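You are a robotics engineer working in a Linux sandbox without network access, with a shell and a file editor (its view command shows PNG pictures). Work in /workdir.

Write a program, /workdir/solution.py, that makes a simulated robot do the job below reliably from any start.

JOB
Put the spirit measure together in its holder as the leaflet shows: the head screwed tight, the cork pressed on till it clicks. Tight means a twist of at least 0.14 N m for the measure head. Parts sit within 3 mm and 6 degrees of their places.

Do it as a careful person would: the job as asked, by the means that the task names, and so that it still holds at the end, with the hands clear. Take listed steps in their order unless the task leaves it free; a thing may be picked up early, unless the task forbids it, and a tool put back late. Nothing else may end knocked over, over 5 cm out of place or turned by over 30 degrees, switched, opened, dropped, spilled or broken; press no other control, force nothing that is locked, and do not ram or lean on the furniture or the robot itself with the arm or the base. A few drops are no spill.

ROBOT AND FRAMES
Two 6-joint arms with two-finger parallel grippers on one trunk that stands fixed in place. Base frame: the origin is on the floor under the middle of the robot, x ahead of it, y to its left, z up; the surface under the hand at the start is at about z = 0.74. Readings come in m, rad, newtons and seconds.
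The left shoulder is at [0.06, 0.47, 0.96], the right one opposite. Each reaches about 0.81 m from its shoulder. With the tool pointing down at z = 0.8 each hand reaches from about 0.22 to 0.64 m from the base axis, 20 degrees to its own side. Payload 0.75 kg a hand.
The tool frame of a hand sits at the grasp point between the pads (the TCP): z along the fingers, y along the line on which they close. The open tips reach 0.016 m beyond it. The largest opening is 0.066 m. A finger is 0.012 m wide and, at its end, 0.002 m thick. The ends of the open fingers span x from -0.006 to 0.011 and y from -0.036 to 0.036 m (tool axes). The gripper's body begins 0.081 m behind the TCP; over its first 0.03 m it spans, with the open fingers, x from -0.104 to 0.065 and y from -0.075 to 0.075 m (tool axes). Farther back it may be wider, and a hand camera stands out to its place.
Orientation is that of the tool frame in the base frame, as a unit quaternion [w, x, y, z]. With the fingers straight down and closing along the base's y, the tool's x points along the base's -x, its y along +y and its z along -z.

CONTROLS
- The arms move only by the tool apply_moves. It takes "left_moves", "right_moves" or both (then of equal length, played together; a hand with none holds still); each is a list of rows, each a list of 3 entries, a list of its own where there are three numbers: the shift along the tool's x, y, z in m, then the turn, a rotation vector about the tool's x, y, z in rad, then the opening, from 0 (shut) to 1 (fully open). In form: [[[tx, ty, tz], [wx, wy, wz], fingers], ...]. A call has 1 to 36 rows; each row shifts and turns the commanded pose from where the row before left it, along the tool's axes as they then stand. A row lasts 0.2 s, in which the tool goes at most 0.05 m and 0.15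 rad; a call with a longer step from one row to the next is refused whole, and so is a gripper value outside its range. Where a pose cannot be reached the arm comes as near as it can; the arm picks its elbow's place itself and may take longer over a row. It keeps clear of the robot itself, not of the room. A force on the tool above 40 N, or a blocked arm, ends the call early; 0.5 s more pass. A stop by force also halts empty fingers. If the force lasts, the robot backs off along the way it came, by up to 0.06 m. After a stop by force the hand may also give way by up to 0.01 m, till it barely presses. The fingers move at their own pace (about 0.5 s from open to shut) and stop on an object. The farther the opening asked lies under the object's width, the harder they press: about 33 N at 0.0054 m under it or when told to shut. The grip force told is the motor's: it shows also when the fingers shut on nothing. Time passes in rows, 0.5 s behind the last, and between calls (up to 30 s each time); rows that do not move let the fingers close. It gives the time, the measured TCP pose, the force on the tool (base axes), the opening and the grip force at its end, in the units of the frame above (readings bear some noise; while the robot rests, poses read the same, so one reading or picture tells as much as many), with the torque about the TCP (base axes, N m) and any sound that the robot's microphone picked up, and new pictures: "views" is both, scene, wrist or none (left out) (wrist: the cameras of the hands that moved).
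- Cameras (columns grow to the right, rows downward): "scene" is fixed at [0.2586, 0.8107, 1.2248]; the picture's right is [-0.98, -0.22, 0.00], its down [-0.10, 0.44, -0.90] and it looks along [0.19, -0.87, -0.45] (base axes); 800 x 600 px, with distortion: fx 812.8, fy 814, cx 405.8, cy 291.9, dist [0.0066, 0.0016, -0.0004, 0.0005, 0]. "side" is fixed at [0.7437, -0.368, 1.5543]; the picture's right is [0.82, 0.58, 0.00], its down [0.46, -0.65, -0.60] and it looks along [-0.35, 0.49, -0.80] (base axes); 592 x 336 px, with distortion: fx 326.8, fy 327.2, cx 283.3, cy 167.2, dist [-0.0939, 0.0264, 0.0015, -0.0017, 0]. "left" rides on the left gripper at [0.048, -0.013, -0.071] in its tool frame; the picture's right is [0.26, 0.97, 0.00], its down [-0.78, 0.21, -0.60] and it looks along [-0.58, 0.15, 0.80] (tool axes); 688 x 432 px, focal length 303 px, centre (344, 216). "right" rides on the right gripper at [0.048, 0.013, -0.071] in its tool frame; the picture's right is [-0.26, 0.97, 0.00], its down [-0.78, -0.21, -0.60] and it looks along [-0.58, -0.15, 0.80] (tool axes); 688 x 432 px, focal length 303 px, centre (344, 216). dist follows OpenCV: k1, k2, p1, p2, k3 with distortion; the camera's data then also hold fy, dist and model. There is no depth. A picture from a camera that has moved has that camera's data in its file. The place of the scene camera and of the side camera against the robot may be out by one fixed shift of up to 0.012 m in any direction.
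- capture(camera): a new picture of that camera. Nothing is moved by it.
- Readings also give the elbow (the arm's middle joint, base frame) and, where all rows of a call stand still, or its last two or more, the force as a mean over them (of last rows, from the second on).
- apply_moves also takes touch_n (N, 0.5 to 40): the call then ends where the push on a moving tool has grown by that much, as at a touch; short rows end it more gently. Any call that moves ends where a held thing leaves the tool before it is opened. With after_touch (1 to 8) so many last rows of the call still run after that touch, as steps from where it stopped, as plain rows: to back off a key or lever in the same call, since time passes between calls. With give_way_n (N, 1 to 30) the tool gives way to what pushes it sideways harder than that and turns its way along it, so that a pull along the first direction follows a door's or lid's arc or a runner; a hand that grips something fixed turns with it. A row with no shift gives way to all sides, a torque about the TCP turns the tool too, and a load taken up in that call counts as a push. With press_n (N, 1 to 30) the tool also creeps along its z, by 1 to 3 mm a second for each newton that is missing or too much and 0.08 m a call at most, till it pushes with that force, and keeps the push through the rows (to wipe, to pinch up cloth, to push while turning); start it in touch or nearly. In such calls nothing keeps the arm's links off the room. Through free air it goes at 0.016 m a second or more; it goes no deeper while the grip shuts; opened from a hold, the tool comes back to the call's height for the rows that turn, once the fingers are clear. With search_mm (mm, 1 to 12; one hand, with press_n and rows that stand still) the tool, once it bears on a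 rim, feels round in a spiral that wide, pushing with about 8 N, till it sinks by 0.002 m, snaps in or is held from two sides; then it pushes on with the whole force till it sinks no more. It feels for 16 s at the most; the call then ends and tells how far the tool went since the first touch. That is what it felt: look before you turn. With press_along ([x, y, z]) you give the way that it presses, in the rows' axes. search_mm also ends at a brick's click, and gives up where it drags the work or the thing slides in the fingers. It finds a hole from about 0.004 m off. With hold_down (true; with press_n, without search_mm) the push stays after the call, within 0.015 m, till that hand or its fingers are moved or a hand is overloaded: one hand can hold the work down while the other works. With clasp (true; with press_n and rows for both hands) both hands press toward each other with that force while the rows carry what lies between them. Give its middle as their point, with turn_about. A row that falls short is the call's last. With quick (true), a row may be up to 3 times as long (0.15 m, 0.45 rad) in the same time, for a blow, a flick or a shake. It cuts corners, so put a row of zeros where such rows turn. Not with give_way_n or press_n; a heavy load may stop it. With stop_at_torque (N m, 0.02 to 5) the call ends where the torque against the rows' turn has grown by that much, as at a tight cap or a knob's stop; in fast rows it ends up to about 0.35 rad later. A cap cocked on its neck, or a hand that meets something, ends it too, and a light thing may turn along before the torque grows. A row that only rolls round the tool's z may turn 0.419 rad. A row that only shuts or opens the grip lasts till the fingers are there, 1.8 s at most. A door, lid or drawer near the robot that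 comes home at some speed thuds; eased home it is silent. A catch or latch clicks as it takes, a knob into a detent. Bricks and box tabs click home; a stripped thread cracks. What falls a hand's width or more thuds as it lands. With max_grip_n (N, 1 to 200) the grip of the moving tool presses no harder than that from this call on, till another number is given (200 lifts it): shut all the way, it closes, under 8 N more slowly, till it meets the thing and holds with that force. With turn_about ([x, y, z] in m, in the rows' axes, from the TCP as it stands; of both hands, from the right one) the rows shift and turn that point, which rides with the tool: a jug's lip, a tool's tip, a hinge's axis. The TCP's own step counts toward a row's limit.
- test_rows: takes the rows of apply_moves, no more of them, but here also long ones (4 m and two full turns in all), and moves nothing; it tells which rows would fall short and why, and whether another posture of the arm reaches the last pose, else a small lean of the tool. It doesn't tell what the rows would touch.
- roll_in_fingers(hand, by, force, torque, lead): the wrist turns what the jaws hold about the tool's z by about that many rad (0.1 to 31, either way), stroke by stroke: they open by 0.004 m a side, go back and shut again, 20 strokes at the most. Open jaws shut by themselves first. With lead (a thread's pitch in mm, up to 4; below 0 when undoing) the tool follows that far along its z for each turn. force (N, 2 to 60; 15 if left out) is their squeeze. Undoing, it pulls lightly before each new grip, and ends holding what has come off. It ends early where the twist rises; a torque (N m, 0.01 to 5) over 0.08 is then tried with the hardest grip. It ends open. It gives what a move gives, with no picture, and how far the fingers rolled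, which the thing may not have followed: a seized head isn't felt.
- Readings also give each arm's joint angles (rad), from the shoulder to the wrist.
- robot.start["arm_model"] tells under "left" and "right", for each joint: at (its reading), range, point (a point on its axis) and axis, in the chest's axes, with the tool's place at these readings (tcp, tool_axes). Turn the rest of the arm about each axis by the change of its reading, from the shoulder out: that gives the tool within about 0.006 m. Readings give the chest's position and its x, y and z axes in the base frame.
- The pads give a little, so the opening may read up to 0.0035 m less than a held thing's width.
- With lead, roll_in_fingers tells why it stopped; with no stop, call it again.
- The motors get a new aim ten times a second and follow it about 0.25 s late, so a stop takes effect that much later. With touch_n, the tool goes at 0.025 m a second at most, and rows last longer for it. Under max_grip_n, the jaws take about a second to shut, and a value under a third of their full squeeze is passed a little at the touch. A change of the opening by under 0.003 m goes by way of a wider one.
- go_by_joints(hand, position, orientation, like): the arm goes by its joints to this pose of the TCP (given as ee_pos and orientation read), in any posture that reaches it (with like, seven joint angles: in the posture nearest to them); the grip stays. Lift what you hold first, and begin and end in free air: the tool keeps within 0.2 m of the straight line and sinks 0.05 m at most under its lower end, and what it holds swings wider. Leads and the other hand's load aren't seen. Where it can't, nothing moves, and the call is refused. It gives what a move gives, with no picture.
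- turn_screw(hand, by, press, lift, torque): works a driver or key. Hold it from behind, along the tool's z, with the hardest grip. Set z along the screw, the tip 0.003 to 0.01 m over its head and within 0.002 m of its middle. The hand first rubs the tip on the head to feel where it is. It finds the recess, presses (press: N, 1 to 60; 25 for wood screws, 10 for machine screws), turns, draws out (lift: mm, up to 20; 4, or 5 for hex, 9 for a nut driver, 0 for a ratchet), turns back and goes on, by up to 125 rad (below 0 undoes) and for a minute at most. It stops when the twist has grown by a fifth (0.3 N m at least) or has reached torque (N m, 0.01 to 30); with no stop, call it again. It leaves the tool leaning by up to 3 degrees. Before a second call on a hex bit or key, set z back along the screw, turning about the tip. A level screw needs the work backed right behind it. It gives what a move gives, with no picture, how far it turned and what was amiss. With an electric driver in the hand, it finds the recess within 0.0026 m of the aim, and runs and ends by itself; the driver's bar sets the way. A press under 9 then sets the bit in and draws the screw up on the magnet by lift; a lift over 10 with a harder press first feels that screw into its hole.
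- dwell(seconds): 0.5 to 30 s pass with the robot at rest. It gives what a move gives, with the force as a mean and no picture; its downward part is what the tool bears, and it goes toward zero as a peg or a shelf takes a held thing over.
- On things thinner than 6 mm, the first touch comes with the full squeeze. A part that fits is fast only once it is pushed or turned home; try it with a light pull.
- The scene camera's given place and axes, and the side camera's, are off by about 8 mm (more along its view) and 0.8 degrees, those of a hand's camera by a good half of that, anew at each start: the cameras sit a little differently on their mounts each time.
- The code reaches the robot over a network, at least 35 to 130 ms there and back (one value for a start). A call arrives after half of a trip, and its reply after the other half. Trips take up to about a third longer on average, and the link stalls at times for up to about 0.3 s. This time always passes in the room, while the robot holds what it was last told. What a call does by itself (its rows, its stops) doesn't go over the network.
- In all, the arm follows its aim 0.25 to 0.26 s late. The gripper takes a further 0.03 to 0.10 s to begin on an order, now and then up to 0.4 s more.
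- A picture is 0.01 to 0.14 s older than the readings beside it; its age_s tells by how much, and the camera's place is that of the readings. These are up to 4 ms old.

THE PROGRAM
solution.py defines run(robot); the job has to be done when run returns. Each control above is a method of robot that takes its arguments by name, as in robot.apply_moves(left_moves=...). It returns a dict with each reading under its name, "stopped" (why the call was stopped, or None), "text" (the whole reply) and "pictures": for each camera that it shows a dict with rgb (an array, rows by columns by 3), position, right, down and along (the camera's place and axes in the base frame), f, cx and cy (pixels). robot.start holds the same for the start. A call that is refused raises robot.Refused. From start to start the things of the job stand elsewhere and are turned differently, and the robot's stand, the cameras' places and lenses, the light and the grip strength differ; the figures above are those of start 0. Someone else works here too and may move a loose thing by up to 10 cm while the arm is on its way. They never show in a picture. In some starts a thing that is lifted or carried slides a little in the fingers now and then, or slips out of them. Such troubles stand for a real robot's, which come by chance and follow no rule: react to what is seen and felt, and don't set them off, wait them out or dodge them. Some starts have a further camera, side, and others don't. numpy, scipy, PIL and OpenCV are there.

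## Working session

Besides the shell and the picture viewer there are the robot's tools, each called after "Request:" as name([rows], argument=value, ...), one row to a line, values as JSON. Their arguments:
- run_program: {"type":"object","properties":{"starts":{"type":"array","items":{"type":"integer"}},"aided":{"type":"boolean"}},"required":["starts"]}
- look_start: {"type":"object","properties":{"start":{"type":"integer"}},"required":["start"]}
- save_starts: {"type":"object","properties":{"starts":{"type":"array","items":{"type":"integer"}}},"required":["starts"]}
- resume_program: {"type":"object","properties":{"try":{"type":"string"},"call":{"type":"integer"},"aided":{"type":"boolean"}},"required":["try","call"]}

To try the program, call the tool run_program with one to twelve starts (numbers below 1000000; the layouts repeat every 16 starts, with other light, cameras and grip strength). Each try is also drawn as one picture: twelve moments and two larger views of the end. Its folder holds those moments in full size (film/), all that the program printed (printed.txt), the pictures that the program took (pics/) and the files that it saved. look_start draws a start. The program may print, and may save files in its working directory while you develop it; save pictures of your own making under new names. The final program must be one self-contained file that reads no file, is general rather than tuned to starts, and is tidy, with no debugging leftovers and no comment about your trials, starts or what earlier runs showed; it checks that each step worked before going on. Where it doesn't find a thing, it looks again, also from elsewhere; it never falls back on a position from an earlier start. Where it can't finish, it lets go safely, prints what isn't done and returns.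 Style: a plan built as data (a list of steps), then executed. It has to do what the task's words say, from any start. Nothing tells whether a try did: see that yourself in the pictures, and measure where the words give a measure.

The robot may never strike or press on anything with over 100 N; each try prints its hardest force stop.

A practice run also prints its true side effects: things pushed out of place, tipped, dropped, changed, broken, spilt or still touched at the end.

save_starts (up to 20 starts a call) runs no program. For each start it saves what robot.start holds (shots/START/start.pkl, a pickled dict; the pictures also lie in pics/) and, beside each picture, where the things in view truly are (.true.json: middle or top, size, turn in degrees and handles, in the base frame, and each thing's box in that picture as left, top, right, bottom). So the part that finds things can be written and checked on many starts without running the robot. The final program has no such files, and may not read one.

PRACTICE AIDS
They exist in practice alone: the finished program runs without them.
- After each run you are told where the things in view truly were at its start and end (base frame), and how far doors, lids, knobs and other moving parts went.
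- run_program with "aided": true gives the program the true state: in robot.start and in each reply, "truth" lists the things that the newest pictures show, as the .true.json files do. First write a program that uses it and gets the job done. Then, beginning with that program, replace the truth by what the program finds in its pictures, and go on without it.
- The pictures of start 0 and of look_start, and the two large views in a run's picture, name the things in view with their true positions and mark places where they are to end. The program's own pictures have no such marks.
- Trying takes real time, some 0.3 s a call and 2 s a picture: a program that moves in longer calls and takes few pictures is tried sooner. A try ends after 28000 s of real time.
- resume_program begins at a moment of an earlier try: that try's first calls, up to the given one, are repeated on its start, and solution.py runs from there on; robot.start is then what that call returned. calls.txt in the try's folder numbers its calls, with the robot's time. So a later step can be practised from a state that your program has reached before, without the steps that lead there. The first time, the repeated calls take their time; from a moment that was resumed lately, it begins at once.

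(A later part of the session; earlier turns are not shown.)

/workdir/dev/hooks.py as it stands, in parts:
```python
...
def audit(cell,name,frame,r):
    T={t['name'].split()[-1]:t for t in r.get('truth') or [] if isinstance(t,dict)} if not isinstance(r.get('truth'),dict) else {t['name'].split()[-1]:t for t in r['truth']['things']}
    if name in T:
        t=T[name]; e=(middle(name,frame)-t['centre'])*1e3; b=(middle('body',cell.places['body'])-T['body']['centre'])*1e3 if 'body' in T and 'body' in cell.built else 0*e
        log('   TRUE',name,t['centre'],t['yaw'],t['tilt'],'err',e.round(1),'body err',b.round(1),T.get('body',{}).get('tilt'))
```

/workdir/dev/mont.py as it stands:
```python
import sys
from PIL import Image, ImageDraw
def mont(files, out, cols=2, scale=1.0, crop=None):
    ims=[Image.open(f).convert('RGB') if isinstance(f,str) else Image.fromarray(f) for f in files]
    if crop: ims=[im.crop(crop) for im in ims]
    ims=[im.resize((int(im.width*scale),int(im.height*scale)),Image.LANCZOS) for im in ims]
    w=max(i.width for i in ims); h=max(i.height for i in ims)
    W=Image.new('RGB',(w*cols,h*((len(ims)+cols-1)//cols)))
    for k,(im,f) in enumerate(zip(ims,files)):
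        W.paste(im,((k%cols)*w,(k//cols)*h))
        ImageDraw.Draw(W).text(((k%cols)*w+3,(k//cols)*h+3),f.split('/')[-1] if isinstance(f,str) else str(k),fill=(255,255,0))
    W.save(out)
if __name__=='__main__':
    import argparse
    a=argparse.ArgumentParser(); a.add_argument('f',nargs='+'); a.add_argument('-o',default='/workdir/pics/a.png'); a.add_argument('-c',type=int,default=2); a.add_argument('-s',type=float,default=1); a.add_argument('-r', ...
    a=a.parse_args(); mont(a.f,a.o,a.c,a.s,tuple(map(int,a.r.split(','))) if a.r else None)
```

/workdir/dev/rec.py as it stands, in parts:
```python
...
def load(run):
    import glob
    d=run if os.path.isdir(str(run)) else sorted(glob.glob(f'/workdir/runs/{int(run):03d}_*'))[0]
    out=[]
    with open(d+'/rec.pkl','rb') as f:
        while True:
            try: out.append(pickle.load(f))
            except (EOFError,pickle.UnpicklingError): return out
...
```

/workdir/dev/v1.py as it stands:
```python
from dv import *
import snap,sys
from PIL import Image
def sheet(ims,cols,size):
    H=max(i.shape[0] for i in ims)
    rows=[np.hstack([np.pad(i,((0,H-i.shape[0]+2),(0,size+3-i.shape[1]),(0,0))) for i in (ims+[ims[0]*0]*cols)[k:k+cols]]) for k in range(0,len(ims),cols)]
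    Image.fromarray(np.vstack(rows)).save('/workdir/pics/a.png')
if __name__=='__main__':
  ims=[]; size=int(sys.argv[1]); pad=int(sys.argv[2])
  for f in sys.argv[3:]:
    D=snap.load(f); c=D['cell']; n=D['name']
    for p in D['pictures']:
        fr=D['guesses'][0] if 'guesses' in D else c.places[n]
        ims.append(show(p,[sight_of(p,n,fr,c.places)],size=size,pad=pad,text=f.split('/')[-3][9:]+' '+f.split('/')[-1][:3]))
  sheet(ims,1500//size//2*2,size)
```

```bash
cd /workdir/dev; cat > r3.py <<'E'
"""calls of a try between two times: r3.py run side t0 t1"""
from dv import *
import rec,sys
np.set_printoptions(precision=2,suppress=True,linewidth=220)
L=rec.load('../runs/'+sys.argv[1]); side=sys.argv[2]; t0,t1=map(float,sys.argv[3:5])
from scipy.spatial.transform import Rotation as Ro
prev=None
for k,(n,kw,r) in enumerate(L):
    if not isinstance(r,dict) or side+'_ee_pos' not in r: continue
    w,x,y,z=r[side+'_orientation']; R=Ro.from_quat([x,y,z,w]).as_matrix()
    if t0<=r['time']<=t1 and n!='capture':
        rows=kw.get(side+'_moves',[]); s=''
        if rows: s='%d rows first %s %s'%(len(rows),prev@rows[0][0]*1e3,prev@rows[0][1]*1e3)
        m=np.array(r[side+'_moment'])
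        print(k,'%.1f'%r['time'],s,'| p',np.array(r[side+'_ee_pos'])*1e3,'f',r[side+'_contact_force'],'m',m,'roll %.2f'%(m@R[:,2]/R[2,2]),'w %.1f'%(r[side+'_grip_width']*1e3),'STOP'*bool(r['stopped']))
    prev=R
E
python r3.py 022_start34 right 500 556; python r3.py 022_start34 right 660 690 | awk '{for(i=1;i<=NF;i++) if($i=="roll") printf "%s ",$(i+1)}'; echo;  python r3.py 022_start35 left 808 840 | awk '{for(i=1;i<=NF;i++) if($i=="roll") printf "%s ",$(i+1)}'; echo; python r3.py 021_start23 left 640 800 | cut -c1-200 | tail -25
```

```text
353 501.4 21 rows first [-0.85 -1.8  -6.52] [-3.68  5.96 -6.25] | p [481.8 -25.8 854.1] f [-5.6, -9.1, 2.2] m [ 0.06 -0.03  0.08] roll 0.05 w 48.8 
354 502.9 1 rows first [0. 0. 0.] [0. 0. 0.] | p [481.8 -25.8 854. ] f [0.9, 1.2, 0.6] m [-0.14 -0.01 -0.04] roll 0.03 w 65.9 
356 507.6 20 rows first [ 2.31 -0.49 19.31] [ 24.61 -15.1   91.06] | p [480.6 -23.7 858.6] f [-9.2, -6.7, -0.6] m [ 0.09 -0.13 -0.09] roll -0.01 w 65.9 
357 508.4 1 rows first [-3.49  1.08  3.53] [0. 0. 0.] | p [480.4 -23.5 858.7] f [-3.1, -2.7, 0.2] m [ 0.06 -0.12 -0.04] roll 0.03 w 65.9 
358 509.2 1 rows first [ 0.01 -0.11 -1.08] [0. 0. 0.] | p [480.  -23.1 858.2] f [-0.1, -0.6, 0.1] m [ 0.   -0.04 -0.02] roll 0.00 w 65.9 
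359 510.7 1 rows first [0. 0. 0.] [0. 0. 0.] | p [480.  -23.  858.2] f [0.1, -0.1, 1.3] m [-0.01 -0.1  -0.01] roll 0.04 w 50.0 
360 516.3 21 rows first [ -0.77  -1.15 -12.18] [-7.03  5.06  3.14] | p [480.9 -24.6 854.8] f [-5.5, -7.9, 1.6] m [ 0.29 -0.07  0.1 ] roll -0.04 w 50.0 
361 517.7 1 rows first [0. 0. 0.] [0. 0. 0.] | p [481.2 -24.8 854.7] f [1.7, 1.3, 0.8] m [-0.14 -0.02 -0.01] roll 0.06 w 65.9 
363 522.4 20 rows first [ 2.31 -0.47 19.31] [ 24.64 -15.01  91.07] | p [479.4 -24.6 855. ] f [-9.1, -7.6, 0.8] m [ 0.03 -0.18 -0.08] roll 0.02 w 65.9 
364 523.2 1 rows first [-1.48  3.25  1.17] [0. 0. 0.] | p [479.9 -22.4 857.5] f [-9.1, -7.7, 0.0] m [ 0.06 -0.13 -0.05] roll 0.02 w 65.9 
365 524.8 1 rows first [0. 0. 0.] [0. 0. 0.] | p [480.  -22.  857.8] f [-6.8, -5.8, 1.0] m [-0.01  0.    0.01] roll 0.01 w 50.0 
366 530.4 21 rows first [-0.3  -1.52 -5.54] [-6.02 -0.39 -7.96] | p [481.6 -24.4 854.4] f [-6.3, -9.2, 0.8] m [ 0.24 -0.09  0.13] roll 0.01 w 50.0 
367 531.8 1 rows first [0. 0. 0.] [0. 0. 0.] | p [481.6 -24.5 854.3] f [1.3, 0.4, 1.5] m [-0.18  0.03 -0.04] roll 0.05 w 65.9 
369 536.5 20 rows first [ 2.43 -0.5  19.29] [ 25.06 -15.28  90.91] | p [480.1 -22.7 857.9] f [-8.5, -7.6, 0.1] m [ 0.06 -0.18 -0.08] roll 0.02 w 65.9 
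370 538.0 1 rows first [0. 0. 0.] [0. 0. 0.] | p [480.4 -22.5 858.3] f [-8.7, -8.0, -0.2] m [ 0.1  -0.12 -0.09] roll -0.02 w 49.2 
371 542.9 21 rows first [-1.1  -1.87 -8.35] [-7.83  1.22  6.64] | p [481.6 -25.1 854.7] f [-5.1, -8.7, 1.1] m [ 0.05 -0.16  0.07] roll 0.05 w 48.8 
372 544.7 1 rows first [0. 0. 0.] [0. 0. 0.] | p [481.6 -25.  854.5] f [1.2, 2.3, 0.1] m [-0.17  0.03 -0.03] roll 0.05 w 65.9 
374 549.5 20 rows first [ 2.32 -0.41 19.31] [ 24.59 -14.67  91.07] | p [481.1 -23.2 857.6] f [-9.6, -7.0, 0.0] m [ 0.04 -0.16 -0.05] roll 0.04 w 65.9 
375 551.0 1 rows first [0. 0. 0.] [0. 0. 0.] | p [481.2 -22.8 858. ] f [-9.7, -7.3, 0.5] m [-0.03 -0.06 -0.08] roll -0.05 w 48.8 
376 552.0 21 rows first [ 0.15  3.43 16.86] [ 19.7  -31.83   0.69] | p [480.7 -22.4 861.2] f [-9.6, -7.7, -2.4] m [ 0.08 -0.1  -0.08] roll -0.02 w 48.8 STOP
377 553.4 1 rows first [0. 0. 0.] [0. 0. 0.] | p [480.2 -22.3 862.2] f [-1.9, -1.3, 0.4] m [-0.08 -0.02 -0.01] roll -0.01 w 65.9 
379 554.7 3 rows first [0. 0. 0.] [0. 0. 0.] | p [480.3 -22.3 862.3] f [-0.9, -1.2, 0.3] m [-0.04 -0.01  0.  ] roll 0.00 w 65.9 
-0.11 -0.06 -0.03 -0.02 -0.08 -0.05 -0.04 0.03 -0.01 -0.03 0.05 -0.04 0.05 -0.08 -0.05 -0.01 -0.06 -0.05 -0.02 0.02 0.06 0.03 0.06 0.04 0.02 0.03 -0.01 -0.01 0.04 -0.03 0.00 -0.00 
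0.11 -0.10 -0.00 -0.08 -0.04 -0.01 -0.03 -0.13 0.00 -0.10 -0.11 -0.11 -0.09 -0.14 -0.14 -0.08 -0.14 -0.11 -0.21 -0.18 -0.20 -0.17 -0.15 -0.16 -0.22 -0.16 -0.11 -0.08 -0.06 -0.01 0.01 
476 724.0 3 rows first [0. 0. 0.] [0. 0. 0.] | p [481.5  87.7 852.4] f [-4.1, 4.2, 1.9] m [0.07 0.05 0.  ] roll -0.02 w 49.0 
477 733.8 36 rows first [ 0.27  3.01 -9.6 ] [2.79 7.85 3.6 ] | p [499.  110.4 847.7] f [-6.3, 21.7, 4.1] m [-0.01 -0.12  0.14] roll 0.12 w 30.5 
478 735.2 3 rows first [0. 0. 0.] [0. 0. 0.] | p [480.7  86.  847.9] f [-6.4, 5.5, 0.3] m [ 0.14  0.13 -0.09] roll -0.05 w 66.1 
479 739.5 19 rows first [-0.03 -2.4  21.24] [-11.79 -24.81  49.79] | p [482.2  88.  852.3] f [-5.9, 6.4, 0.7] m [-0.18 -0.08 -0.03] roll 0.01 w 66.1 
480 741.9 3 rows first [0. 0. 0.] [0. 0. 0.] | p [482.2  87.7 852.3] f [-5.2, 6.0, -0.3] m [-0.01 -0.06 -0.03] roll -0.03 w 49.0 
481 750.6 36 rows first [ 2.56  0.13 -5.32] [-8.78  0.85  6.93] | p [458.6  53.  854.9] f [-9.8, -13.5, -0.9] m [-0.17 -0.21  0.12] roll 0.05 w 12.3 
482 752.1 3 rows first [0. 0. 0.] [0. 0. 0.] | p [482.4  81.2 850.9] f [1.7, -1.3, 1.0] m [-0.16 -0.08  0.08] roll 0.06 w 65.5 
483 756.7 20 rows first [ 0.38  0.9  21.06] [ -9.23 -19.64  -1.59] | p [481.9  87.9 853.2] f [-7.7, 7.4, -0.5] m [-0.15 -0.06 -0.02] roll 0.01 w 65.5 
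484 759.0 3 rows first [0. 0. 0.] [0. 0. 0.] | p [482.   87.6 853.2] f [-3.8, 5.0, 0.4] m [0.06 0.02 0.01] roll -0.00 w 49.3 
485 770.4 36 rows first [ 0.82  3.6  -9.87] [3.82 2.49 1.21] | p [458.8  52.4 854.4] f [-4.2, -17.6, 0.1] m [-0.06 -0.11  0.09] roll 0.06 w 11.5 
486 771.9 3 rows first [0. 0. 0.] [0. 0. 0.] | p [482.8  81.3 851. ] f [0.3, -1.2, -0.1] m [-0.11 -0.14  0.07] roll 0.03 w 65.8 
487 776.5 20 rows first [-0.23  0.08 21.27] [-12.99 -16.6   -0.38] | p [483.2  87.6 853.1] f [-5.6, 6.3, -1.1] m [-0.13 -0.06  0.01] roll 0.04 w 65.8 
488 777.6 3 rows first [0. 0. 0.] [0. 0. 0.] | p [483.2  87.4 853.2] f [-5.0, 6.6, 0.4] m [-0.09 -0.05 -0.03] roll -0.01 w 65.8 
489 779.4 6 rows first [-0.73 -3.29 24.56] [0. 0. 0.] | p [467.8  84.2 917.3] f [-0.8, 1.1, -4.4] m [-0.11 -0.13 -0.02] roll 0.01 w 65.8 
490 780.5  | p [468.1  83.9 918.1] f [0.2, 0.9, -3.0] m [-0.08 -0.13 -0.01] roll 0.01 w 65.8 
491 784.4 14 rows first [12.23 35.32 15.41] [ -6.3   12.55 -35.03] | p [ 351.3  453.2 1024.2] f [5.1, -0.7, 2.6] m [ 0.04  0.23 -0.01] roll 0.00 w 65.8 
492 788.8  | p [ 350.9  453.3 1023.8] f [3.6, -0.3, 1.3] m [ 0.03  0.2  -0.01] roll 0.00 w 65.8 
494 790.3  | p [ 350.8  453.3 1023.7] f [3.1, -0.7, 1.0] m [0.01 0.11 0.  ] roll 0.01 w 65.8 
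496 791.9  | p [ 350.7  453.3 1023.6] f [4.0, -0.3, 0.8] m [0.08 0.14 0.03] roll 0.02 w 65.8 
497 792.8  | p [ 350.7  453.3 1023.5] f [3.9, 0.1, 0.4] m [0.02 0.1  0.  ] roll 0.01 w 65.8 
498 793.6  | p [ 350.6  453.3 1023.5] f [3.0, -0.6, 0.8] m [0.02 0.13 0.  ] roll 0.01 w 65.8 
499 794.3  | p [ 350.6  453.3 1023.5] f [2.9, -0.3, 0.7] m [ 0.02  0.11 -0.02] roll -0.01 w 65.8 
500 795.1  | p [ 350.6  453.3 1023.6] f [2.6, 0.1, 0.5] m [ 0.03  0.12 -0.01] roll -0.00 w 65.8 
501 796.5  | p [ 350.5  453.4 1023.6] f [3.3, 0.2, 0.1] m [0.05 0.1  0.02] roll 0.02 w 65.8 
502 798.2  | p [ 350.5  453.4 1023.6] f [2.1, -0.9, -0.1] m [ 0.02  0.1  -0.01] roll -0.00 w 65.8 
```

```bash
cd /workdir/runs; for s in 32 36 39; do echo "== $s $(head -1 022_start$s/log.txt)"; awk '/^FIT seal/{p=1} /^FIT head/{p=0} p' 022_start$s/log.txt | grep -vE "sight|watch|line_up" | sed 's/anchors.*|//; s/  */ /g; s/size.*//; s/body err/b/' | cut -c1-150 | head -$([ $s = 36 ] && echo 36 || echo 48); done
```

```text
== 32 VARIANT 1
FIT seal right 0.49 tilt 0.73 t 279.2
 grip seal True 0.0402 4.3
 seal 0.68 137/168 39/61 moved [1.3 2.8 1.6] axis [0.02 0.01] 
 TRUE seal [0.479, 0.078, 0.859] -125.0 1 err [ 3.6 -0.3 -1.2] b [ 3.2 -2.9 -1.2] 0
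 seal 0.76 139/167 49/60 moved [-0. -0.4 -0. ] axis [-0.02 0.02] 
 TRUE seal [0.477, 0.077, 0.854] -125.0 2 err [ 3.8 -0.9 -1.2] b [ 3.2 -2.9 -1.2] 0
 down 16 -0.3,-0.0,50,-0 0.1,0.1,51,5 0.9,0.6,52,8 0.1,-0.9,47,5 -0.6,0.3,47,8 -0.4,0.4,47,8 -0.4,0.4,47,8
 in [-0.4 0.4 46.8] axis [-0.04 -0. ] t 335.1
 seal 0.67 125/174 42/57 moved [0.3 0.1 0.7] axis [-0.08 -0.11] 
 TRUE seal [0.477, 0.078, 0.855] -124.0 8 err [ 3.5 -1.4 -1.8] b [ 3.2 -2.9 -1.2] 0
 seal 0.7 130/173 46/61 moved [-0.1 0.9 0. ] axis [-0. 0.03] 
 TRUE seal [0.477, 0.079, 0.86] -124.0 2 err [ 4.1 -0.5 -1.2] b [ 3.2 -2.9 -1.2] 0
 seal 0.74 127/173 52/60 moved [-0. 0.2 0.1] axis [0. 0.03] 
 TRUE seal [0.478, 0.078, 0.853] -124.0 2 err [ 3.9 -1.2 -0.8] b [ 3.2 -2.9 -1.2] 0
STOP right stopped in row 1 (right hand): the held thing left the tool; the commanded pose is now the measured one []
 down 16 0.2,-0.3,52,0 -0.2,-0.9,48,-0 0.5,1.1,48,3 0.8,0.6,41,2 0.5,0.8,39,6 -0.9,-0.4,30,-5 -0.9,-0.4,30,-5
 seal 0.24 43/125 7/47 moved [1.4 1.9 9.7] axis [-0.11 -0.26] 
 TRUE seal [0.476, 0.078, 0.84] -127.0 38 err [ 5.1 -0.6 -4.7] b [ 4.2 -2.9 -1.2] 1
 in [-0.9 -0.4 30. ] axis [-0. 0.03] t 358.9
 seal 0.26 6/23 16/46 moved [0.5 0.8 0.1] axis [-0.01 0.04] 
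 seal 0.49 31/69 72/119 moved [ 0.8 1.9 -2.7] axis [-0.23 -0.56] 
 TRUE seal [0.479, 0.079, 0.84] -128.0 34 err [ 4.4 -1.5 -2. ] b [ 3.2 -2.9 -1.2] 0
SEATED (array([ 0.8, 1.9, 43.3]), 0.64)
FIT seal left 0.32 tilt 0.6 t 362.7
 grip seal True 0.0413 4.2
 seal 0.58 123/179 27/48 moved [-0.4 0.9 -0.2] axis [-0.04 0.14] 
 TRUE seal [0.482, 0.083, 0.867] -117.0 7 err [ 3.6 -3.4 -1.5] b [ 3.2 -3.9 -1.2] 0
 seal 0.63 132/179 30/47 moved [ 0.4 -0.5 -0.1] axis [0. 0.03] 
 TRUE seal [0.481, 0.08, 0.86] -117.0 1 err [ 3.8 -3. -1.4] b [ 3.2 -3.9 -1.2] 0
 seal 0.66 126/178 25/33 moved [ 0. 0.4 -0. ] axis [0.01 0.03] 
 TRUE seal [0.48, 0.08, 0.854] -117.0 1 err [ 3.9 -2.7 -1.5] b [ 3.2 -3.9 -1.2] 0
 down 15 0.8,0.0,51,0 0.6,0.3,48,1 1.8,-0.4,46,3 1.0,-0.7,44,6 -1.5,0.7,38,5 -2.6,1.1,29,1
 seal 0.28 28/111 13/36 moved [0.1 0.1 0.3] axis [0.04 0.02] 
 TRUE seal [0.478, 0.081, 0.83] -118.0 13 err [ 4.2 -2.9 -5.5] b [ 4.2 -3.9 -1.2] 1
 in [-2.6 1.1 29.2] axis [0.01 0.03] t 421.5
 seal 0.55 35/54 7/10 moved [-0.3 0.8 0.7] axis [0.02 0.03] 
 TRUE seal [0.479, 0.08, 0.796] -119.0 0 err [ 3.9 -2.1 -0.1] b [ 3.2 -3.9 -1.2] 0
SEATED (array([-0.3, 0.8, 0.7]), 0.03)
CHECK step 6 call 331 t 426.8 cpu 75
FIT chamber left 0.34 tilt 0.48 t 426.8
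 grip chamber True 0.041 18.7
 chamber 0.65 183/269 68/101 moved [-0.5 0.8 -0.5] axis [0. 0.03] 
 TRUE chamber [0.478, 0.082, 0.881] -66.0 2 err [ 4.3 -1.8 -1.4] b [ 3.2 -3.9 -1.2] 0
 chamber 0.57 128/249 57/82 moved [-0.3 -0.3 1.9] axis [-0.01 0.03] 
 TRUE chamber [0.479, 0.08, 0.831] -66.0 2 err [ 3.2 -2.9 0.2] b [ 3.2 -3.9 -1.2] 0
 down 16 -0.3,-1.1,6,0 0.3,-2.3,5,3 1.1,-1.8,4,6 -0.5,-0.4,3,7 -1.1,1.2,1,8 -1.1,1.1,1,8 -1.1,1.1,1,8
 in [-1.1 1.1 1.4] axis [-0.02 0.04] t 479.2
 chamber 0.67 117/162 67/95 moved [ 0. -0.5 0.7] axis [0.01 0. ] 
== 36 VARIANT 4
FIT seal right 0.23 tilt 0.23 t 495.7
 grip seal True 0.0403 3.6
 seal 0.62 125/184 24/34 moved [0.7 0.1 2.4] axis [0.02 0.01] 
 TRUE seal [0.479, -0.07, 0.866] -113.0 1 err [-9.5 4.5 -1. ] b [-9.8 4. -0.8] 0
 seal 0.63 121/184 27/35 moved [ 0. -0.1 -0.1] axis [0.02 0.01] 
 TRUE seal [0.478, -0.07, 0.852] -113.0 1 err [-9.2 4.2 -0.4] b [-9.8 4. -0.8] 0
 seal 0.63 121/185 26/34 moved [-0. -0.1 0.3] axis [0.01 0. ] 
 TRUE seal [0.478, -0.069, 0.85] -113.0 1 err [-9.5 3.7 -1.1] b [-9.8 4. -0.8] 0
 settle 4 [ 0.3 0. -0.3]
 seal 0.68 129/175 27/35 moved [-0. -0.1 -0. ] axis [0.02 0.01] 
 TRUE seal [0.478, -0.069, 0.847] -113.0 1 err [-9.2 3.7 -1.4] b [-9.8 4. -0.8] 0
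 settle 1 [-0.2 -0. -0.5]
 TRUE seal [0.479, -0.069, 0.847] -113.0 1 err [-8.5 3. -1.3] b [-9.8 4. -0.8] 0
 seal 0.31 8/23 25/70 moved [ 0.6 0.3 -0.3] axis [0.02 0.03] 
 seal 0.75 59/69 85/111 moved [ 0.7 0.3 -2.8] axis [-0.48 0.06] 
 TRUE seal [0.479, -0.069, 0.839] -112.0 30 err [-9.3 3.4 -0.4] b [-9.8 4. -0.8] 0
SEATED (array([ 0.7, 0.3, 43.2]), 0.5)
FIT seal right 0.11 tilt 0.35 t 536.0
 grip seal True 0.0411 3.2
 seal 0.59 120/183 31/49 moved [ 0.3 0.2 -0.6] axis [-0.01 0.01] 
 TRUE seal [0.481, -0.069, 0.865] -73.0 1 err [-9.7 4.1 -1.1] b [-9.8 4. -0.8] 0
 seal 0.62 115/183 32/42 moved [0.5 0.5 0.1] axis [-0. 0.02] 
 TRUE seal [0.479, -0.07, 0.852] -73.0 1 err [-9.8 4.4 -0.8] b [-9.8 4. -0.8] 0
 seal 0.63 116/183 33/43 moved [ 0. -0. 0.3] axis [-0. 0.02] 
 TRUE seal [0.479, -0.07, 0.85] -73.0 1 err [-9.9 4.6 -0.8] b [-9.8 4. -0.8] 0
 settle 2 [-0.1 -0.1 -0.6]
 seal 0.64 121/173 29/40 moved [-0. -0.1 -0.1] axis [-0.01 0.01] 
 TRUE seal [0.479, -0.07, 0.847] -73.0 1 err [-9.8 4.5 -1.1] b [-9.8 4. -0.8] 0
 settle 0 [-0.1 -0.1 -0.5]
 TRUE seal [0.479, -0.07, 0.847] -73.0 1 err [-8.7 4.1 -1.2] b [-9.8 4. -0.8] 0
 seal 0.35 4/18 33/70 moved [0.7 0.4 1.5] axis [0.01 0.02] 
 seal 0.7 58/70 73/103 moved [ 0.2 0.4 -2.5] axis [-0.49 -0.14] 
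 TRUE seal [0.479, -0.07, 0.84] -69.0 32 err [-9.8 4. -1.1] b [-9.8 4. -0.8] 0
SEATED (array([ 0.2, 0.4, 43.5]), 0.53)
FIT seal right 0.17 tilt 0.48 t 578.3
 grip seal True 0.0407 1.7
== 39 VARIANT 7
FIT seal right 0.47 tilt 0.73 t 293.4
 grip seal True 0.0406 2.9
 seal 0.76 132/176 50/55 moved [-2. -1.4 1.2] axis [-0.05 0.02] 
 TRUE seal [0.478, 0.08, 0.861] -120.0 3 err [ 3.6 -3.5 -0.8] b [ 4.1 -2.8 -0. ] 0
 seal 0.77 135/176 48/53 moved [ 0.2 -0. 0.3] axis [0.01 0.01] 
 TRUE seal [0.481, 0.082, 0.854] -120.0 1 err [ 3.6 -3.5 -0.5] b [ 4.1 -2.8 -0. ] 0
 down 18 -0.4,-0.4,52,0 -0.9,-0.6,50,2 0.4,0.7,47,2 0.6,1.1,46,5 -0.5,0.2,41,6 0.3,0.3,40,8 0.4,0.1,40,8
 seal 0.67 51/76 36/42 moved [-1.3 -1.9 0.7] axis [0.15 0.28] 
 TRUE seal [0.481, 0.081, 0.838] -121.0 20 err [ 3.1 -4.1 -0.8] b [ 3.1 -3.8 -0. ] 1
 in [-0.8 -1.7 40.9] axis [0.15 0.27] t 342.6
 seal 0.78 63/76 50/55 moved [0.2 1.4 0.1] axis [0.18 0.3 ] 
 TRUE seal [0.482, 0.08, 0.853] -122.0 21 err [ 2.9 -2.8 -0.3] b [ 4.1 -2.8 -0. ] 0
 seal 0.77 63/75 48/54 moved [ 0.8 0.5 -0.7] axis [0. 0.01] 
 TRUE seal [0.48, 0.081, 0.852] -121.0 1 err [ 4.3 -3.2 -0.3] b [ 4.1 -2.8 -0. ] 0
 seal 0.78 63/77 50/54 moved [ 0.4 0.1 -0.3] axis [0. 0.01] 
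 TRUE seal [0.48, 0.081, 0.852] -121.0 1 err [ 4.4 -3.5 -0.3] b [ 4.1 -2.8 -0. ] 0
 down 15 -0.6,-0.3,50,0 0.2,0.0,47,0 1.6,0.6,48,4 0.5,-0.7,43,5 0.0,-1.2,35,3 -0.5,-1.7,29,1
 seal 0.69 94/125 26/32 moved [-0.1 0.3 0.9] axis [0.1 0.17] 
 TRUE seal [0.48, 0.079, 0.826] -124.0 11 err [ 4.1 -2.5 -0. ] b [ 4.1 -1.8 -0. ] 0
 in [-0.6 -1.4 29.9] axis [0.1 0.17] t 365.7
 seal 0.68 114/169 44/55 moved [ 0.7 -0.2 -2.7] axis [0.03 0.07] 
 TRUE seal [0.479, 0.078, 0.853] -125.0 5 err [ 5.1 -2.7 -0.8] b [ 4.1 -1.8 -0. ] 0
 seal 0.7 120/181 45/51 moved [ 0.6 -0.2 -0. ] axis [-0. 0.01] 
 TRUE seal [0.481, 0.08, 0.857] -125.0 1 err [ 4.9 -3.8 -0.9] b [ 4.1 -1.8 -0. ] 0
 seal 0.73 125/164 40/48 moved [-0.1 0.8 0.2] axis [-0.01 0.02] 
 TRUE seal [0.481, 0.079, 0.856] -125.0 1 err [ 4.5 -2.5 -0.2] b [ 4.1 -1.8 -0. ] 0
 down 9 0.1,-0.1,47,0 -0.2,-0.1,46,1 -0.3,-0.1,45,2 -1.3,-0.1,39,0 -2.7,-1.3,31,-3 -2.7,-1.3,31,-3
 seal 0.69 89/119 40/52 moved [ 0.5 -0.9 2.8] axis [0.08 0.23] 
 TRUE seal [0.477, 0.08, 0.83] -126.0 13 err [ 5.9 -3.2 0.4] b [ 5.1 -2.8 -0. ] 1
 in [-1.8 -1.3 34.3] axis [0.07 0.23] t 383.8
 seal 0.61 90/159 47/62 moved [-1.6 0.9 -1.5] axis [0.08 0.19] 
 TRUE seal [0.471, 0.08, 0.854] -125.0 12 err [ 4. -2.8 -0.9] b [ 4.1 -1.8 -0. ] 0
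 seal 0.7 125/169 46/60 moved [ 1. 1.8 -3.2] axis [0.02 0.01] 
 TRUE seal [0.479, 0.084, 0.865] -164.0 1 err [ 3.6 -2.4 -0.6] b [ 4.1 -1.8 -0. ] 0
 seal 0.73 108/144 48/57 moved [0.4 0.3 0.3] axis [0. 0.01] 
 TRUE seal [0.481, 0.079, 0.852] -165.0 0 err [ 4.2 -2.4 -0.2] b [ 4.1 -1.8 -0. ] 0
 down 25 -1.7,-1.2,48,0 -0.5,1.1,47,4 0.6,1.1,46,8 -0.3,-0.7,43,8 -0.8,-1.0,41,6 -0.4,-0.7,34,7 0.3,0.4,30,6 0.3,0.4,30,6
 seal 0.12 24/120 2/40 moved [ 0.2 0.9 -0.1] axis [ 0.02 -0. ] 
 TRUE seal [0.479, 0.079, 0.84] -168.0 36 err [ 3.6 -1.3 -13.5] b [ 4.1 -2.8 -0. ] 0
 in [-0.5 -0.1 30.2] axis [-0. 0.01] t 430.4
 seal 0.47 15/25 0/0 moved [ 0. 0.1 -2.5] axis [-0.01 0. ] 
 TRUE seal [0.479, 0.079, 0.84] -168.0 36 err [ 5.1 -1.7 -46. ] b [ 4.1 -2.8 -0. ] 0
SEATED (array([ 0. , 0.1, -2.5]), 0.01)
CHECK step 6 call 358 t 435.5 cpu 77
FIT chamber left 0.29 tilt 0.23 t 435.5
 grip chamber True 0.0403 17.6
 chamber 0.67 218/269 51/85 moved [-2.2 2.2 2.5] axis [0. 0.] 
 TRUE chamber [0.476, 0.082, 0.876] 3.0 1 err [ 4. -3.4 -0.1] b [ 4.1 -2.8 -0. ] 0
```

```bash
cd /workdir/runs; f() { grep -vE "sight|line_up" | sed 's/anchors//; s/  */ /g; s/body err/b/' | cut -c1-190; }; echo == 44; awk '/^FIT body/{p=1} p' 022_start44/log.txt | f | head -26; echo == 40;  awk '/^FIT spring/{p=1} p' 022_start40/log.txt | f | head -22; echo == 36; grep -E "^(FIT|SEATED|LOST|BAD|PUT|  in )" 022_start36/log.txt | sed 's/array//; s/  */ /g' | paste -sd'|' | cut -c1-1200; echo == 39;  awk '/^FIT chamber/{p=1} p' 022_start39/log.txt | grep -E "STOP|down|in \[|LOST|find|blocked|FIT|Troub" | sed 's/  */ /g' | cut -c1-170 | head -30
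```

```text
== 44
FIT body right 0.23 tilt 0.6 t 113.2
 grip body True 0.0171 33.3
 watch 25 [-0.18 0.07 0.02] own [-0.03 -0.07 0.09]
 40/47 203/234 | body 0.53 165/253 87/200 moved [-1.2 -1.1 1.5] axis [ 0.02 -0. ] size [2.5 0.6]
 TRUE body [0.528, -0.072, 0.818] -91.0 1 err [-3.1 -1.6 -1.4] b [-0. -0. -0.] 1
 38/47 138/211 | body 0.58 156/256 120/205 moved [-0.3 -0.4 0.4] axis [0. 0.01] size [2.6 0.8]
 TRUE body [0.531, -0.071, 0.815] -89.0 1 err [-3.6 -2.5 -1.4] b [-0. -0. -0.] 1
 down 15 0.2,0.9,15,-0 1.2,1.6,13,2 -1.7,2.6,10,2 -1.8,2.6,10,6 -1.6,2.8,10,8 -1.2,1.8,11,9
 in [-1.2 1.8 10.7] axis [ 0.01 -0.03] t 159.4
 67/82 201/240 | body 0.52 153/255 86/181 moved [-1.1 0.7 -0.2] axis [0.02 0.01] size [2.4 2.9]
 TRUE body [0.542, -0.084, 0.816] -88.0 1 err [-3.8 -1.6 -1.5] b [-0. -0. -0.] 1
 38/53 149/184 | body 0.55 159/253 122/241 moved [ 0.2 1. -0.2] axis [ 0. -0.01] size [1.8 2.1]
 TRUE body [0.53, -0.07, 0.81] -87.0 1 err [-3. -1.8 -1.5] b [-0. -0. -0.] 1
 down 14 2.4,0.6,16,0 1.0,-0.1,12,-0 0.8,0.6,12,3 0.4,0.5,12,7 -0.5,0.5,12,8 -0.6,0.5,12,8
 in [-0.6 0.5 12.1] axis [-0.02 -0.02] t 176.9
 36/51 206/245 | body 0.55 160/260 103/203 moved [ 0.5 -2.2 -0. ] axis [-0. 0.02] size [2.7 0.7]
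 TRUE body [0.53, -0.073, 0.816] -87.0 2 err [-4.1 -2. -0.8] b [-0. -0. -0.] 2
 33/44 202/245 | body 0.55 170/258 95/200 moved [ 0.4 -0.7 0.1] axis [-0.01 0.02] size [2. 1.5]
 TRUE body [0.53, -0.072, 0.818] -87.0 2 err [-3.4 -2.1 -1.4] b [-0. -0. -0.] 2
 down 13 -0.1,-0.5,14,0 -0.5,1.1,14,2 -0.0,0.9,13,4 1.3,0.2,12,5 1.8,0.9,11,7 1.1,1.1,11,8 -0.4,0.0,11,8 -0.4,0.0,11,8
 in [-0.3 1. 11.1] axis [-0.05 -0.02] t 193.8
 42/47 214/245 | body 0.58 165/259 137/245 moved [ 1. -1. 0.1] axis [-0.04 0.01] size [2.6 0.6]
 TRUE body [0.529, -0.071, 0.816] -87.0 3 err [-3.7 -2.4 -1.5] b [-0. -0. -0.] 3
 41/53 209/243 | body 0.51 164/258 82/201 moved [0.3 0.1 0. ] axis [-0.01 -0. ] size [2.6 0.9]
 TRUE body [0.534, -0.069, 0.817] -88.0 1 err [-3.9 -1.9 -1.7] b [-0. -0. -0.] 1
 down 12 -0.3,-0.4,13,-0 -0.5,0.1,12,1 -0.6,0.2,12,3 0.6,1.3,12,6 1.9,2.6,12,8 1.4,2.2,11,8 0.5,1.9,12,8
== 40
FIT spring left 0.32 tilt 0.23 t 160.9
 grip spring True 0.0109 16.5
 watch 25 [-0.06 -0.21 0.02] own [-0.05 0.03 0.07]
 103/120 0/0 100/214 97/151 | spring 0.42 90/232 35/68 moved [ 2.7 -1.2 1.3] axis [-0.05 0.04] size [ 0.1 -0. ]
 TRUE spring [0.483, 0.083, 0.863] -31.0 1 err [ 1. -3.1 -0.2] b [ 1.6 -2. -1. ] 0
 142/167 0/0 109/229 91/149 | spring 0.42 109/232 33/78 moved [-0.2 0.1 -0.3] axis [ 0.02 -0.04] size [-0.5 0.1]
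 TRUE spring [0.48, 0.083, 0.86] -31.0 4 err [ 1.3 -2.7 0.1] b [ 1.6 -2. -1. ] 0
 137/167 0/0 107/231 94/149 | spring 0.35 100/236 26/83 moved [-0.2 0.1 -0.4] axis [ 0.02 -0.05] size [0.4 0. ]
 TRUE spring [0.48, 0.083, 0.861] -31.0 4 err [ 1.2 -2.9 -1.1] b [ 1.6 -2. -1. ] 0
 down 13 -0.1,0.3,51,0 0.0,0.4,51,2 1.4,-0.7,50,4 1.8,-0.2,48,5 0.9,-0.4,48,7 0.1,-0.2,48,8 -0.1,-0.1,48,8 -0.1,-0.1,48,8
 in [-0.1 -0.1 48.2] axis [-0. -0.03] t 212.6
 139/171 0/0 112/231 91/149 | spring 0.36 104/236 25/78 moved [0.5 0.9 0. ] axis [ 0.02 -0.06] size [-1. -0.1]
 TRUE spring [0.479, 0.083, 0.861] -32.0 5 err [ 1.5 -2.7 -0.6] b [ 2.6 -2. -1. ] 0
 140/163 0/0 104/232 94/151 | spring 0.39 102/232 21/53 moved [-1.4 0.9 2.3] axis [-0.01 -0.02] size [0.5 0.1]
 TRUE spring [0.48, 0.082, 0.86] -32.0 2 err [-0.8 -1.2 1.3] b [ 2.6 -2. -1. ] 0
 down 12 0.5,-0.5,51,0 1.6,-0.4,51,2 0.8,-0.1,50,4 0.9,-0.2,50,7 -0.1,0.5,50,8 -0.5,0.6,50,8 -0.6,0.8,50,8
 in [-0.6 0.8 50.2] axis [-0.05 0.01] t 233.6
 145/170 0/0 130/236 97/153 | spring 0.4 111/232 10/28 moved [-2.4 1. 2.4] axis [-0.03 -0. ] size [2.9 0.5]
 TRUE spring [0.478, 0.083, 0.858] -33.0 2 err [-3. -0. 3.2] b [ 2.6 -2. -1. ] 0
 108/138 0/0 117/221 101/153 | spring 0.39 90/224 18/41 moved [ 1.6 -1.4 -0.7] axis [ 0. -0.] size [1. 0.3]
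 TRUE spring [0.484, 0.079, 0.859] -33.0 0 err [-1.4 -1.4 3.1] b [ 2.6 -2. -1. ] 0
 down 12 -0.1,0.3,53,0 0.2,-0.0,53,2 1.7,-1.3,53,5 2.5,-1.5,52,7 0.1,-1.4,52,8 -1.0,-0.7,52,8 -1.1,-0.6,52,8
== 36
FIT body right 0.11 tilt 0.48 t 113.0| in [ 1.3 -0.4 1.5] axis [-0. -0.01] t 155.4|SEATED (([ 0.2, 0.1, -0.7]), 0.02)|FIT spring right 1.11 tilt 0.6 t 161.7| in [-0.2 -0.2 47.8] axis [-0.02 -0.01] t 212.6| in [-0.1 0.6 47.4] axis [-0.01 -0.01] t 230.1| in [-1.5 1.9 47. ] axis [-0.01 -0.02] t 247.5| in [-0.1 -0.7 47.4] axis [0. 0.01] t 262.6| in [-1.2 -0.3 47.9] axis [0.01 0. ] t 280.0| in [ 0.7 0.6 47. ] axis [-0.01 -0.01] t 296.7| in [ 0.8 2.5 47.3] axis [-0.01 -0.02] t 313.4| in [ 0.3 -1.9 47.3] axis [-0. -0.] t 331.8| in [-0.6 1.2 47.5] axis [-0.01 -0.01] t 348.5| in [ 0. 0.1 46.9] axis [-0.01 -0.01] t 367.2| in [ 0.2 1.5 47.1] axis [-0.01 0. ] t 385.5|BAD GRIP the spring does not go in|PUT DOWN spring [ 0.3599 -0.0799 0.7399] [-0.0162 -0.0027]|FIT spring right 0.33 tilt 0.23 t 406.4| in [-0.7 -1.6 40.2] axis [0.03 0.01] t 441.5|SEATED None|FIT plunger right 0.17 tilt 0.35 t 447.6| in [ 2.4 1.5 16. ] axis [-0.04 -0.04] t 487.1|SEATED (([-0.4, 0.4, 0.2]), 0.02)|FIT seal right 0.23 tilt 0.23 t 495.7|SEATED (([ 0.7, 0.3, 43.2]), 0.5)|FIT seal right 0.11 tilt 0.35 t 536.0|SEATED (([ 0.2, 0.4, 43.5]), 0.53)|FIT seal right 0.17 tilt 0.48 t 578.3|SEATED (([ 0.2, 0.4, 43.8]), 0.58)|FIT 
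== 39
FIT chamber left 0.29 tilt 0.23 t 435.5
 creep blocked 12.7
STOP left stopped in row 3 (left hand): the force on the tool passed its limit at 40 N (the readings are from after the stop); the commanded pose is now the measured one 
 creep blocked 6.4
STOP left stopped in row 1 (left hand): the force on the tool passed its limit at 40 N (the readings are from after the stop); the commanded pose is now the measured one 
 creep blocked 4.9
 creep blocked 7.9
STOP left stopped in row 1 (left hand): the force on the tool passed its limit at 40 N (the readings are from after the stop); the commanded pose is now the measured one 
STOP left stopped in row 1 (left hand): the arm was blocked (hand on something outside); the commanded pose is now the measured one []
STOP left stopped in row 1 (left hand): the arm was blocked (hand on something outside); the commanded pose is now the measured one []
 down 40 2.6,-5.0,17,0 -3.5,-6.4,16,-7 -4.5,-6.6,16,-1 -4.3,-7.2,15,6 -4.5,-8.8,16,-3 -6.4,-9.6,15,4 -6.2,-9.4,17,-2 1.1,-3.4,21,6
 in [ 0.1 -1.4 21.3] axis [-0.02 0.24] t 544.8
STOP left stopped in row 3 (left hand): the force on the tool passed its limit at 42 N (the readings are from after the stop); the commanded pose is now the measured one 
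 creep blocked 9.9
STOP left stopped in row 3 (left hand): the force on the tool passed its limit at 40 N (the readings are from after the stop); the commanded pose is now the measured one 
STOP left stopped in row 3 (left hand): the force on the tool passed its limit at 42 N (the readings are from after the stop); the commanded pose is now the measured one 
 creep blocked 10.9
STOP left stopped in row 3 (left hand): the force on the tool passed its limit at 45 N (the readings are from after the stop); the commanded pose is now the measured one 
 creep blocked 9.4
STOP left stopped in row 3 (left hand): the force on the tool passed its limit at 48 N (the readings are from after the stop); the commanded pose is now the measured one 
 creep blocked 8.4
LOST chamber
find again chamber [np.float64(0.15625322137962883), np.float64(0.2541356268813697)] [[1. 0. 0. ]
find again chamber [np.float64(0.2167277727452853), np.float64(0.26926374618121035)] [[1. 0. 0. ]
find again chamber [np.float64(0.18730686427955778), np.float64(0.20499065050424653)] [[-0.1736 -0.9848 0. ]
 find_again(cell, lost.name, lost.near)
 File "solution.py", line 1224, in find_again
 raise Trouble(f"the {name} is not to be seen")
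<run_path>.Trouble: the chamber is not to be seen
```

```bash
cd /workdir/runs; f() { grep -vE "sight|line_up" | sed 's/anchors//; s/  */ /g; s/body err/b/' | cut -c1-150; }; awk '/^FIT spring/{p=1} p' 022_start36/log.txt | f | grep -E "TRUE|watch|grip|spring 0" | head -14;  grep -m1 "TRUE body" 022_*/log.txt | cut -c1-100; ls 022_start36/keep | sed -n 8,16p; ls 022_start40/keep | sed -n 8,14p; cd ../dev; python v3.py 370 22:36:11,12,14,16 22:40:11,13 >/dev/null
```

```text
 grip spring True 0.0111 15.6
 watch 25 [-0.17 0.09 -0.01] own [-0.02 -0.08 0.06]
 4/5 0/0 70/126 92/148 | spring 0.46 134/258 42/97 moved [ 0.6 0.5 -1.7] axis [0.01 0.01] size [ 2.1 -1. ]
 TRUE spring [0.482, -0.067, 0.868] -117.0 1 err [-10.7 2. -1.1] b [-9.8 3. -0.8] 0
 9/10 0/0 90/158 88/144 | spring 0.5 155/260 44/98 moved [0.5 1.2 0.7] axis [0.01 0. ] size [0.6 0.1]
 TRUE spring [0.477, -0.068, 0.86] -118.0 1 err [-10. 2.9 -0.7] b [-9.8 3. -0.8] 0
 8/10 0/0 89/151 93/150 | spring 0.53 147/259 55/103 moved [ 0.1 1.1 -0.1] axis [0.02 0.02] size [0.5 0.7]
 TRUE spring [0.478, -0.069, 0.862] -117.0 1 err [-9.6 4.2 -0.8] b [-9.8 3. -0.8] 0
 7/9 0/0 82/145 85/152 | spring 0.51 150/261 51/104 moved [ 0.4 0.8 -0.3] axis [0.02 0.01] size [-0.2 0.5]
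 TRUE spring [0.478, -0.068, 0.863] -117.0 1 err [-9.3 3.7 -1.4] b [-9.8 3. -0.8] 0
 9/11 0/0 89/164 102/159 | spring 0.54 157/259 57/109 moved [ 0. 0.3 -0.1] axis [0.02 0.01] size [-0.2 -0. ]
 TRUE spring [0.477, -0.07, 0.86] -118.0 1 err [-9.9 4.1 -0.9] b [-9.8 3. -0.8] 0
 10/11 0/0 89/158 90/159 | spring 0.5 159/261 47/110 moved [ 0.1 0.3 -0.2] axis [0.02 0.01] size [-0.4 0.5]
 TRUE spring [0.477, -0.07, 0.861] -118.0 1 err [-9.8 4.5 -1.4] b [-9.8 3. -0.8] 0
022_start32/log.txt:   TRUE body [0.477, 0.079, 0.814] -91.0 1 err [ 2.9 -2.1 -1.3] body err [ 0. -0
022_start34/log.txt:   TRUE body [0.479, -0.02, 0.817] 90.0 0 err [-1.6  3.1 -1.4] body err [-0.  0.
022_start35/log.txt:   TRUE body [0.53, 0.03, 0.816] -91.0 0 err [-5.7  1.2 -0.1] body err [-0.  0. 
022_start36/log.txt:   TRUE body [0.477, -0.069, 0.82] -87.0 1 err [-9.9  3.  -1.2] body err [-0.  0
022_start39/log.txt:   TRUE body [0.481, 0.078, 0.824] 89.0 1 err [ 3.7 -3.2 -0.3] body err [ 0. -0.
022_start40/log.txt:   TRUE body [0.482, 0.083, 0.82] -90.0 0 err [ 1.7 -3.2 -0.9] body err [ 0. -0.
022_start42/log.txt:   TRUE body [0.478, 0.026, 0.816] 90.0 0 err [ 0.2 -0.3 -2.5] body err [ 0. -0.
022_start44/log.txt:   TRUE body [0.528, -0.072, 0.818] -91.0 1 err [-3.1 -1.6 -1.4] body err [-0. -
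008_observe_body.pkl
009_observe_body.pkl
010_check_3.pkl
011_sight_up_spring.pkl
012_sight_up_spring.pkl
013_observe_spring.pkl
014_observe_spring.pkl
015_observe_spring.pkl
016_observe_spring.pkl
008_observe_body.pkl
009_check_3.pkl
010_sight_up_spring.pkl
011_sight_up_spring.pkl
012_observe_spring.pkl
013_observe_spring.pkl
014_observe_spring.pklTraceback (most recent call last):
  File "/workdir/dev/v3.py", line 26, in <module>
    fr,sc=observe(c,n,D['guesses'],D['shifts'],D['pictures']); ims+=tiles(f,n,fr,size)
                      ~^^^^^^^^^^^
KeyError: 'guesses'
```

View /workdir/pics/a.png

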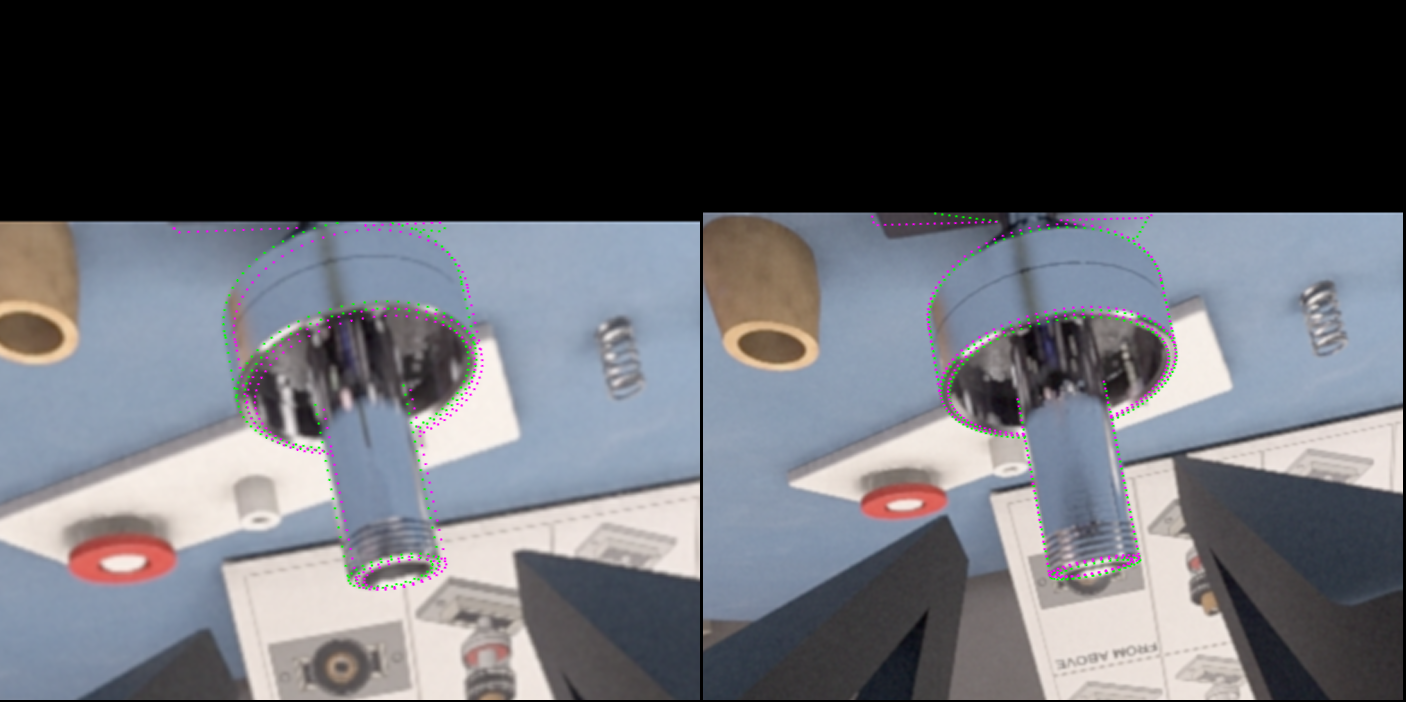

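```bash
cd /workdir/dev; python v3.py 370 22:36:14,16,18 22:40:13,14,15 | cut -c1-150; cd ../runs; grep -E "TRUE body" 022_start36/log.txt | tail -2; awk '/^FIT spring/{p=1} p' 022_start36/log.txt | grep -E "down|line_up" | head -12 | cut -c1-170
```

```text
36 014  anchors 9/10 0/0 90/158 89/144 | spring 0.5 156/258 48/113 moved [0.8 2.3 0.1] axis [0.02 0.01] size [-0.3  0.5]
36 016  anchors 7/9 0/0 82/145 84/152 | spring 0.51 150/261 52/105 moved [ 0.4  0.7 -0.3] axis [0.02 0.01] size [-0.2  0.3]
36 018  anchors 10/11 0/0 88/158 92/159 | spring 0.5 161/261 47/110 moved [ 0.1  0.3 -0.2] axis [0.02 0.01] size [-0.4  0.3]
40 013  anchors 142/167 0/0 110/229 91/149 | spring 0.43 108/234 34/77 moved [-0.2 -0.  -0.3] axis [ 0.02 -0.03] size [-0.6  0.1]
40 014  anchors 138/167 0/0 105/231 95/149 | spring 0.35 98/232 25/83 moved [-0.1  0.1 -0.4] axis [ 0.01 -0.05] size [0.3 0. ]
40 015  anchors 139/171 0/0 115/231 90/148 | spring 0.35 95/233 25/77 moved [0.1 0.3 0.2] axis [ 0.02 -0.04] size [ 0.  -0.6]
   TRUE body [0.48, -0.071, 0.798] -91.0 1 err [-9.7  3.7 -0.9] body err [-0.  0. -0.] 1
   TRUE body [0.48, -0.069, 0.795] -90.0 0 err [-9.8  3.  -0.8] body err [-0.  0. -0.] 0
  line_up 1 [ 0.005 -0.006  0.   ] tilt 0.58
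  down 17 -0.5,-0.9,51,0 0.0,0.3,51,4 -0.0,0.7,50,7 -0.2,0.8,49,8 -0.4,-0.1,48,8 -0.3,-0.2,48,8 -0.2,-0.2,48,8
  line_up 0 [-0.003 -0.008  0.   ] tilt 0.58
  down 16 -0.5,0.3,51,0 -0.6,-0.8,50,3 1.4,0.6,51,8 -0.1,0.3,48,6 -0.3,0.4,47,8 -0.1,0.6,47,8 -0.1,0.6,47,8
  line_up 0 [ 0.001 -0.009  0.   ] tilt 0.57
  down 16 -0.0,1.3,53,0 0.1,-0.6,50,1 1.1,-0.3,50,4 0.5,0.3,47,6 0.8,1.1,47,8 -1.6,1.0,47,8 -1.6,1.0,47,8
  line_up 0 [ 0.008 -0.007  0.   ] tilt 0.59
  down 14 -0.2,0.1,52,0 -0.5,0.4,51,3 -0.2,0.7,50,5 -0.2,0.5,48,7 -0.3,0.4,48,8 0.1,0.2,47,8
  line_up 1 [ 0.004 -0.007  0.   ] tilt 0.61
  down 15 -0.3,0.2,51,0 -0.2,0.5,51,3 -1.0,0.5,50,6 -0.5,0.4,49,7 -0.8,-0.1,48,7 -0.5,-0.4,48,8
  line_up 0 [ 0.008 -0.014  0.   ] tilt 0.6
  down 15 -0.5,-0.3,51,0 -0.3,-0.1,51,3 1.7,0.9,51,7 -0.2,-0.4,47,6 0.1,0.5,47,8 0.0,0.7,47,8
```

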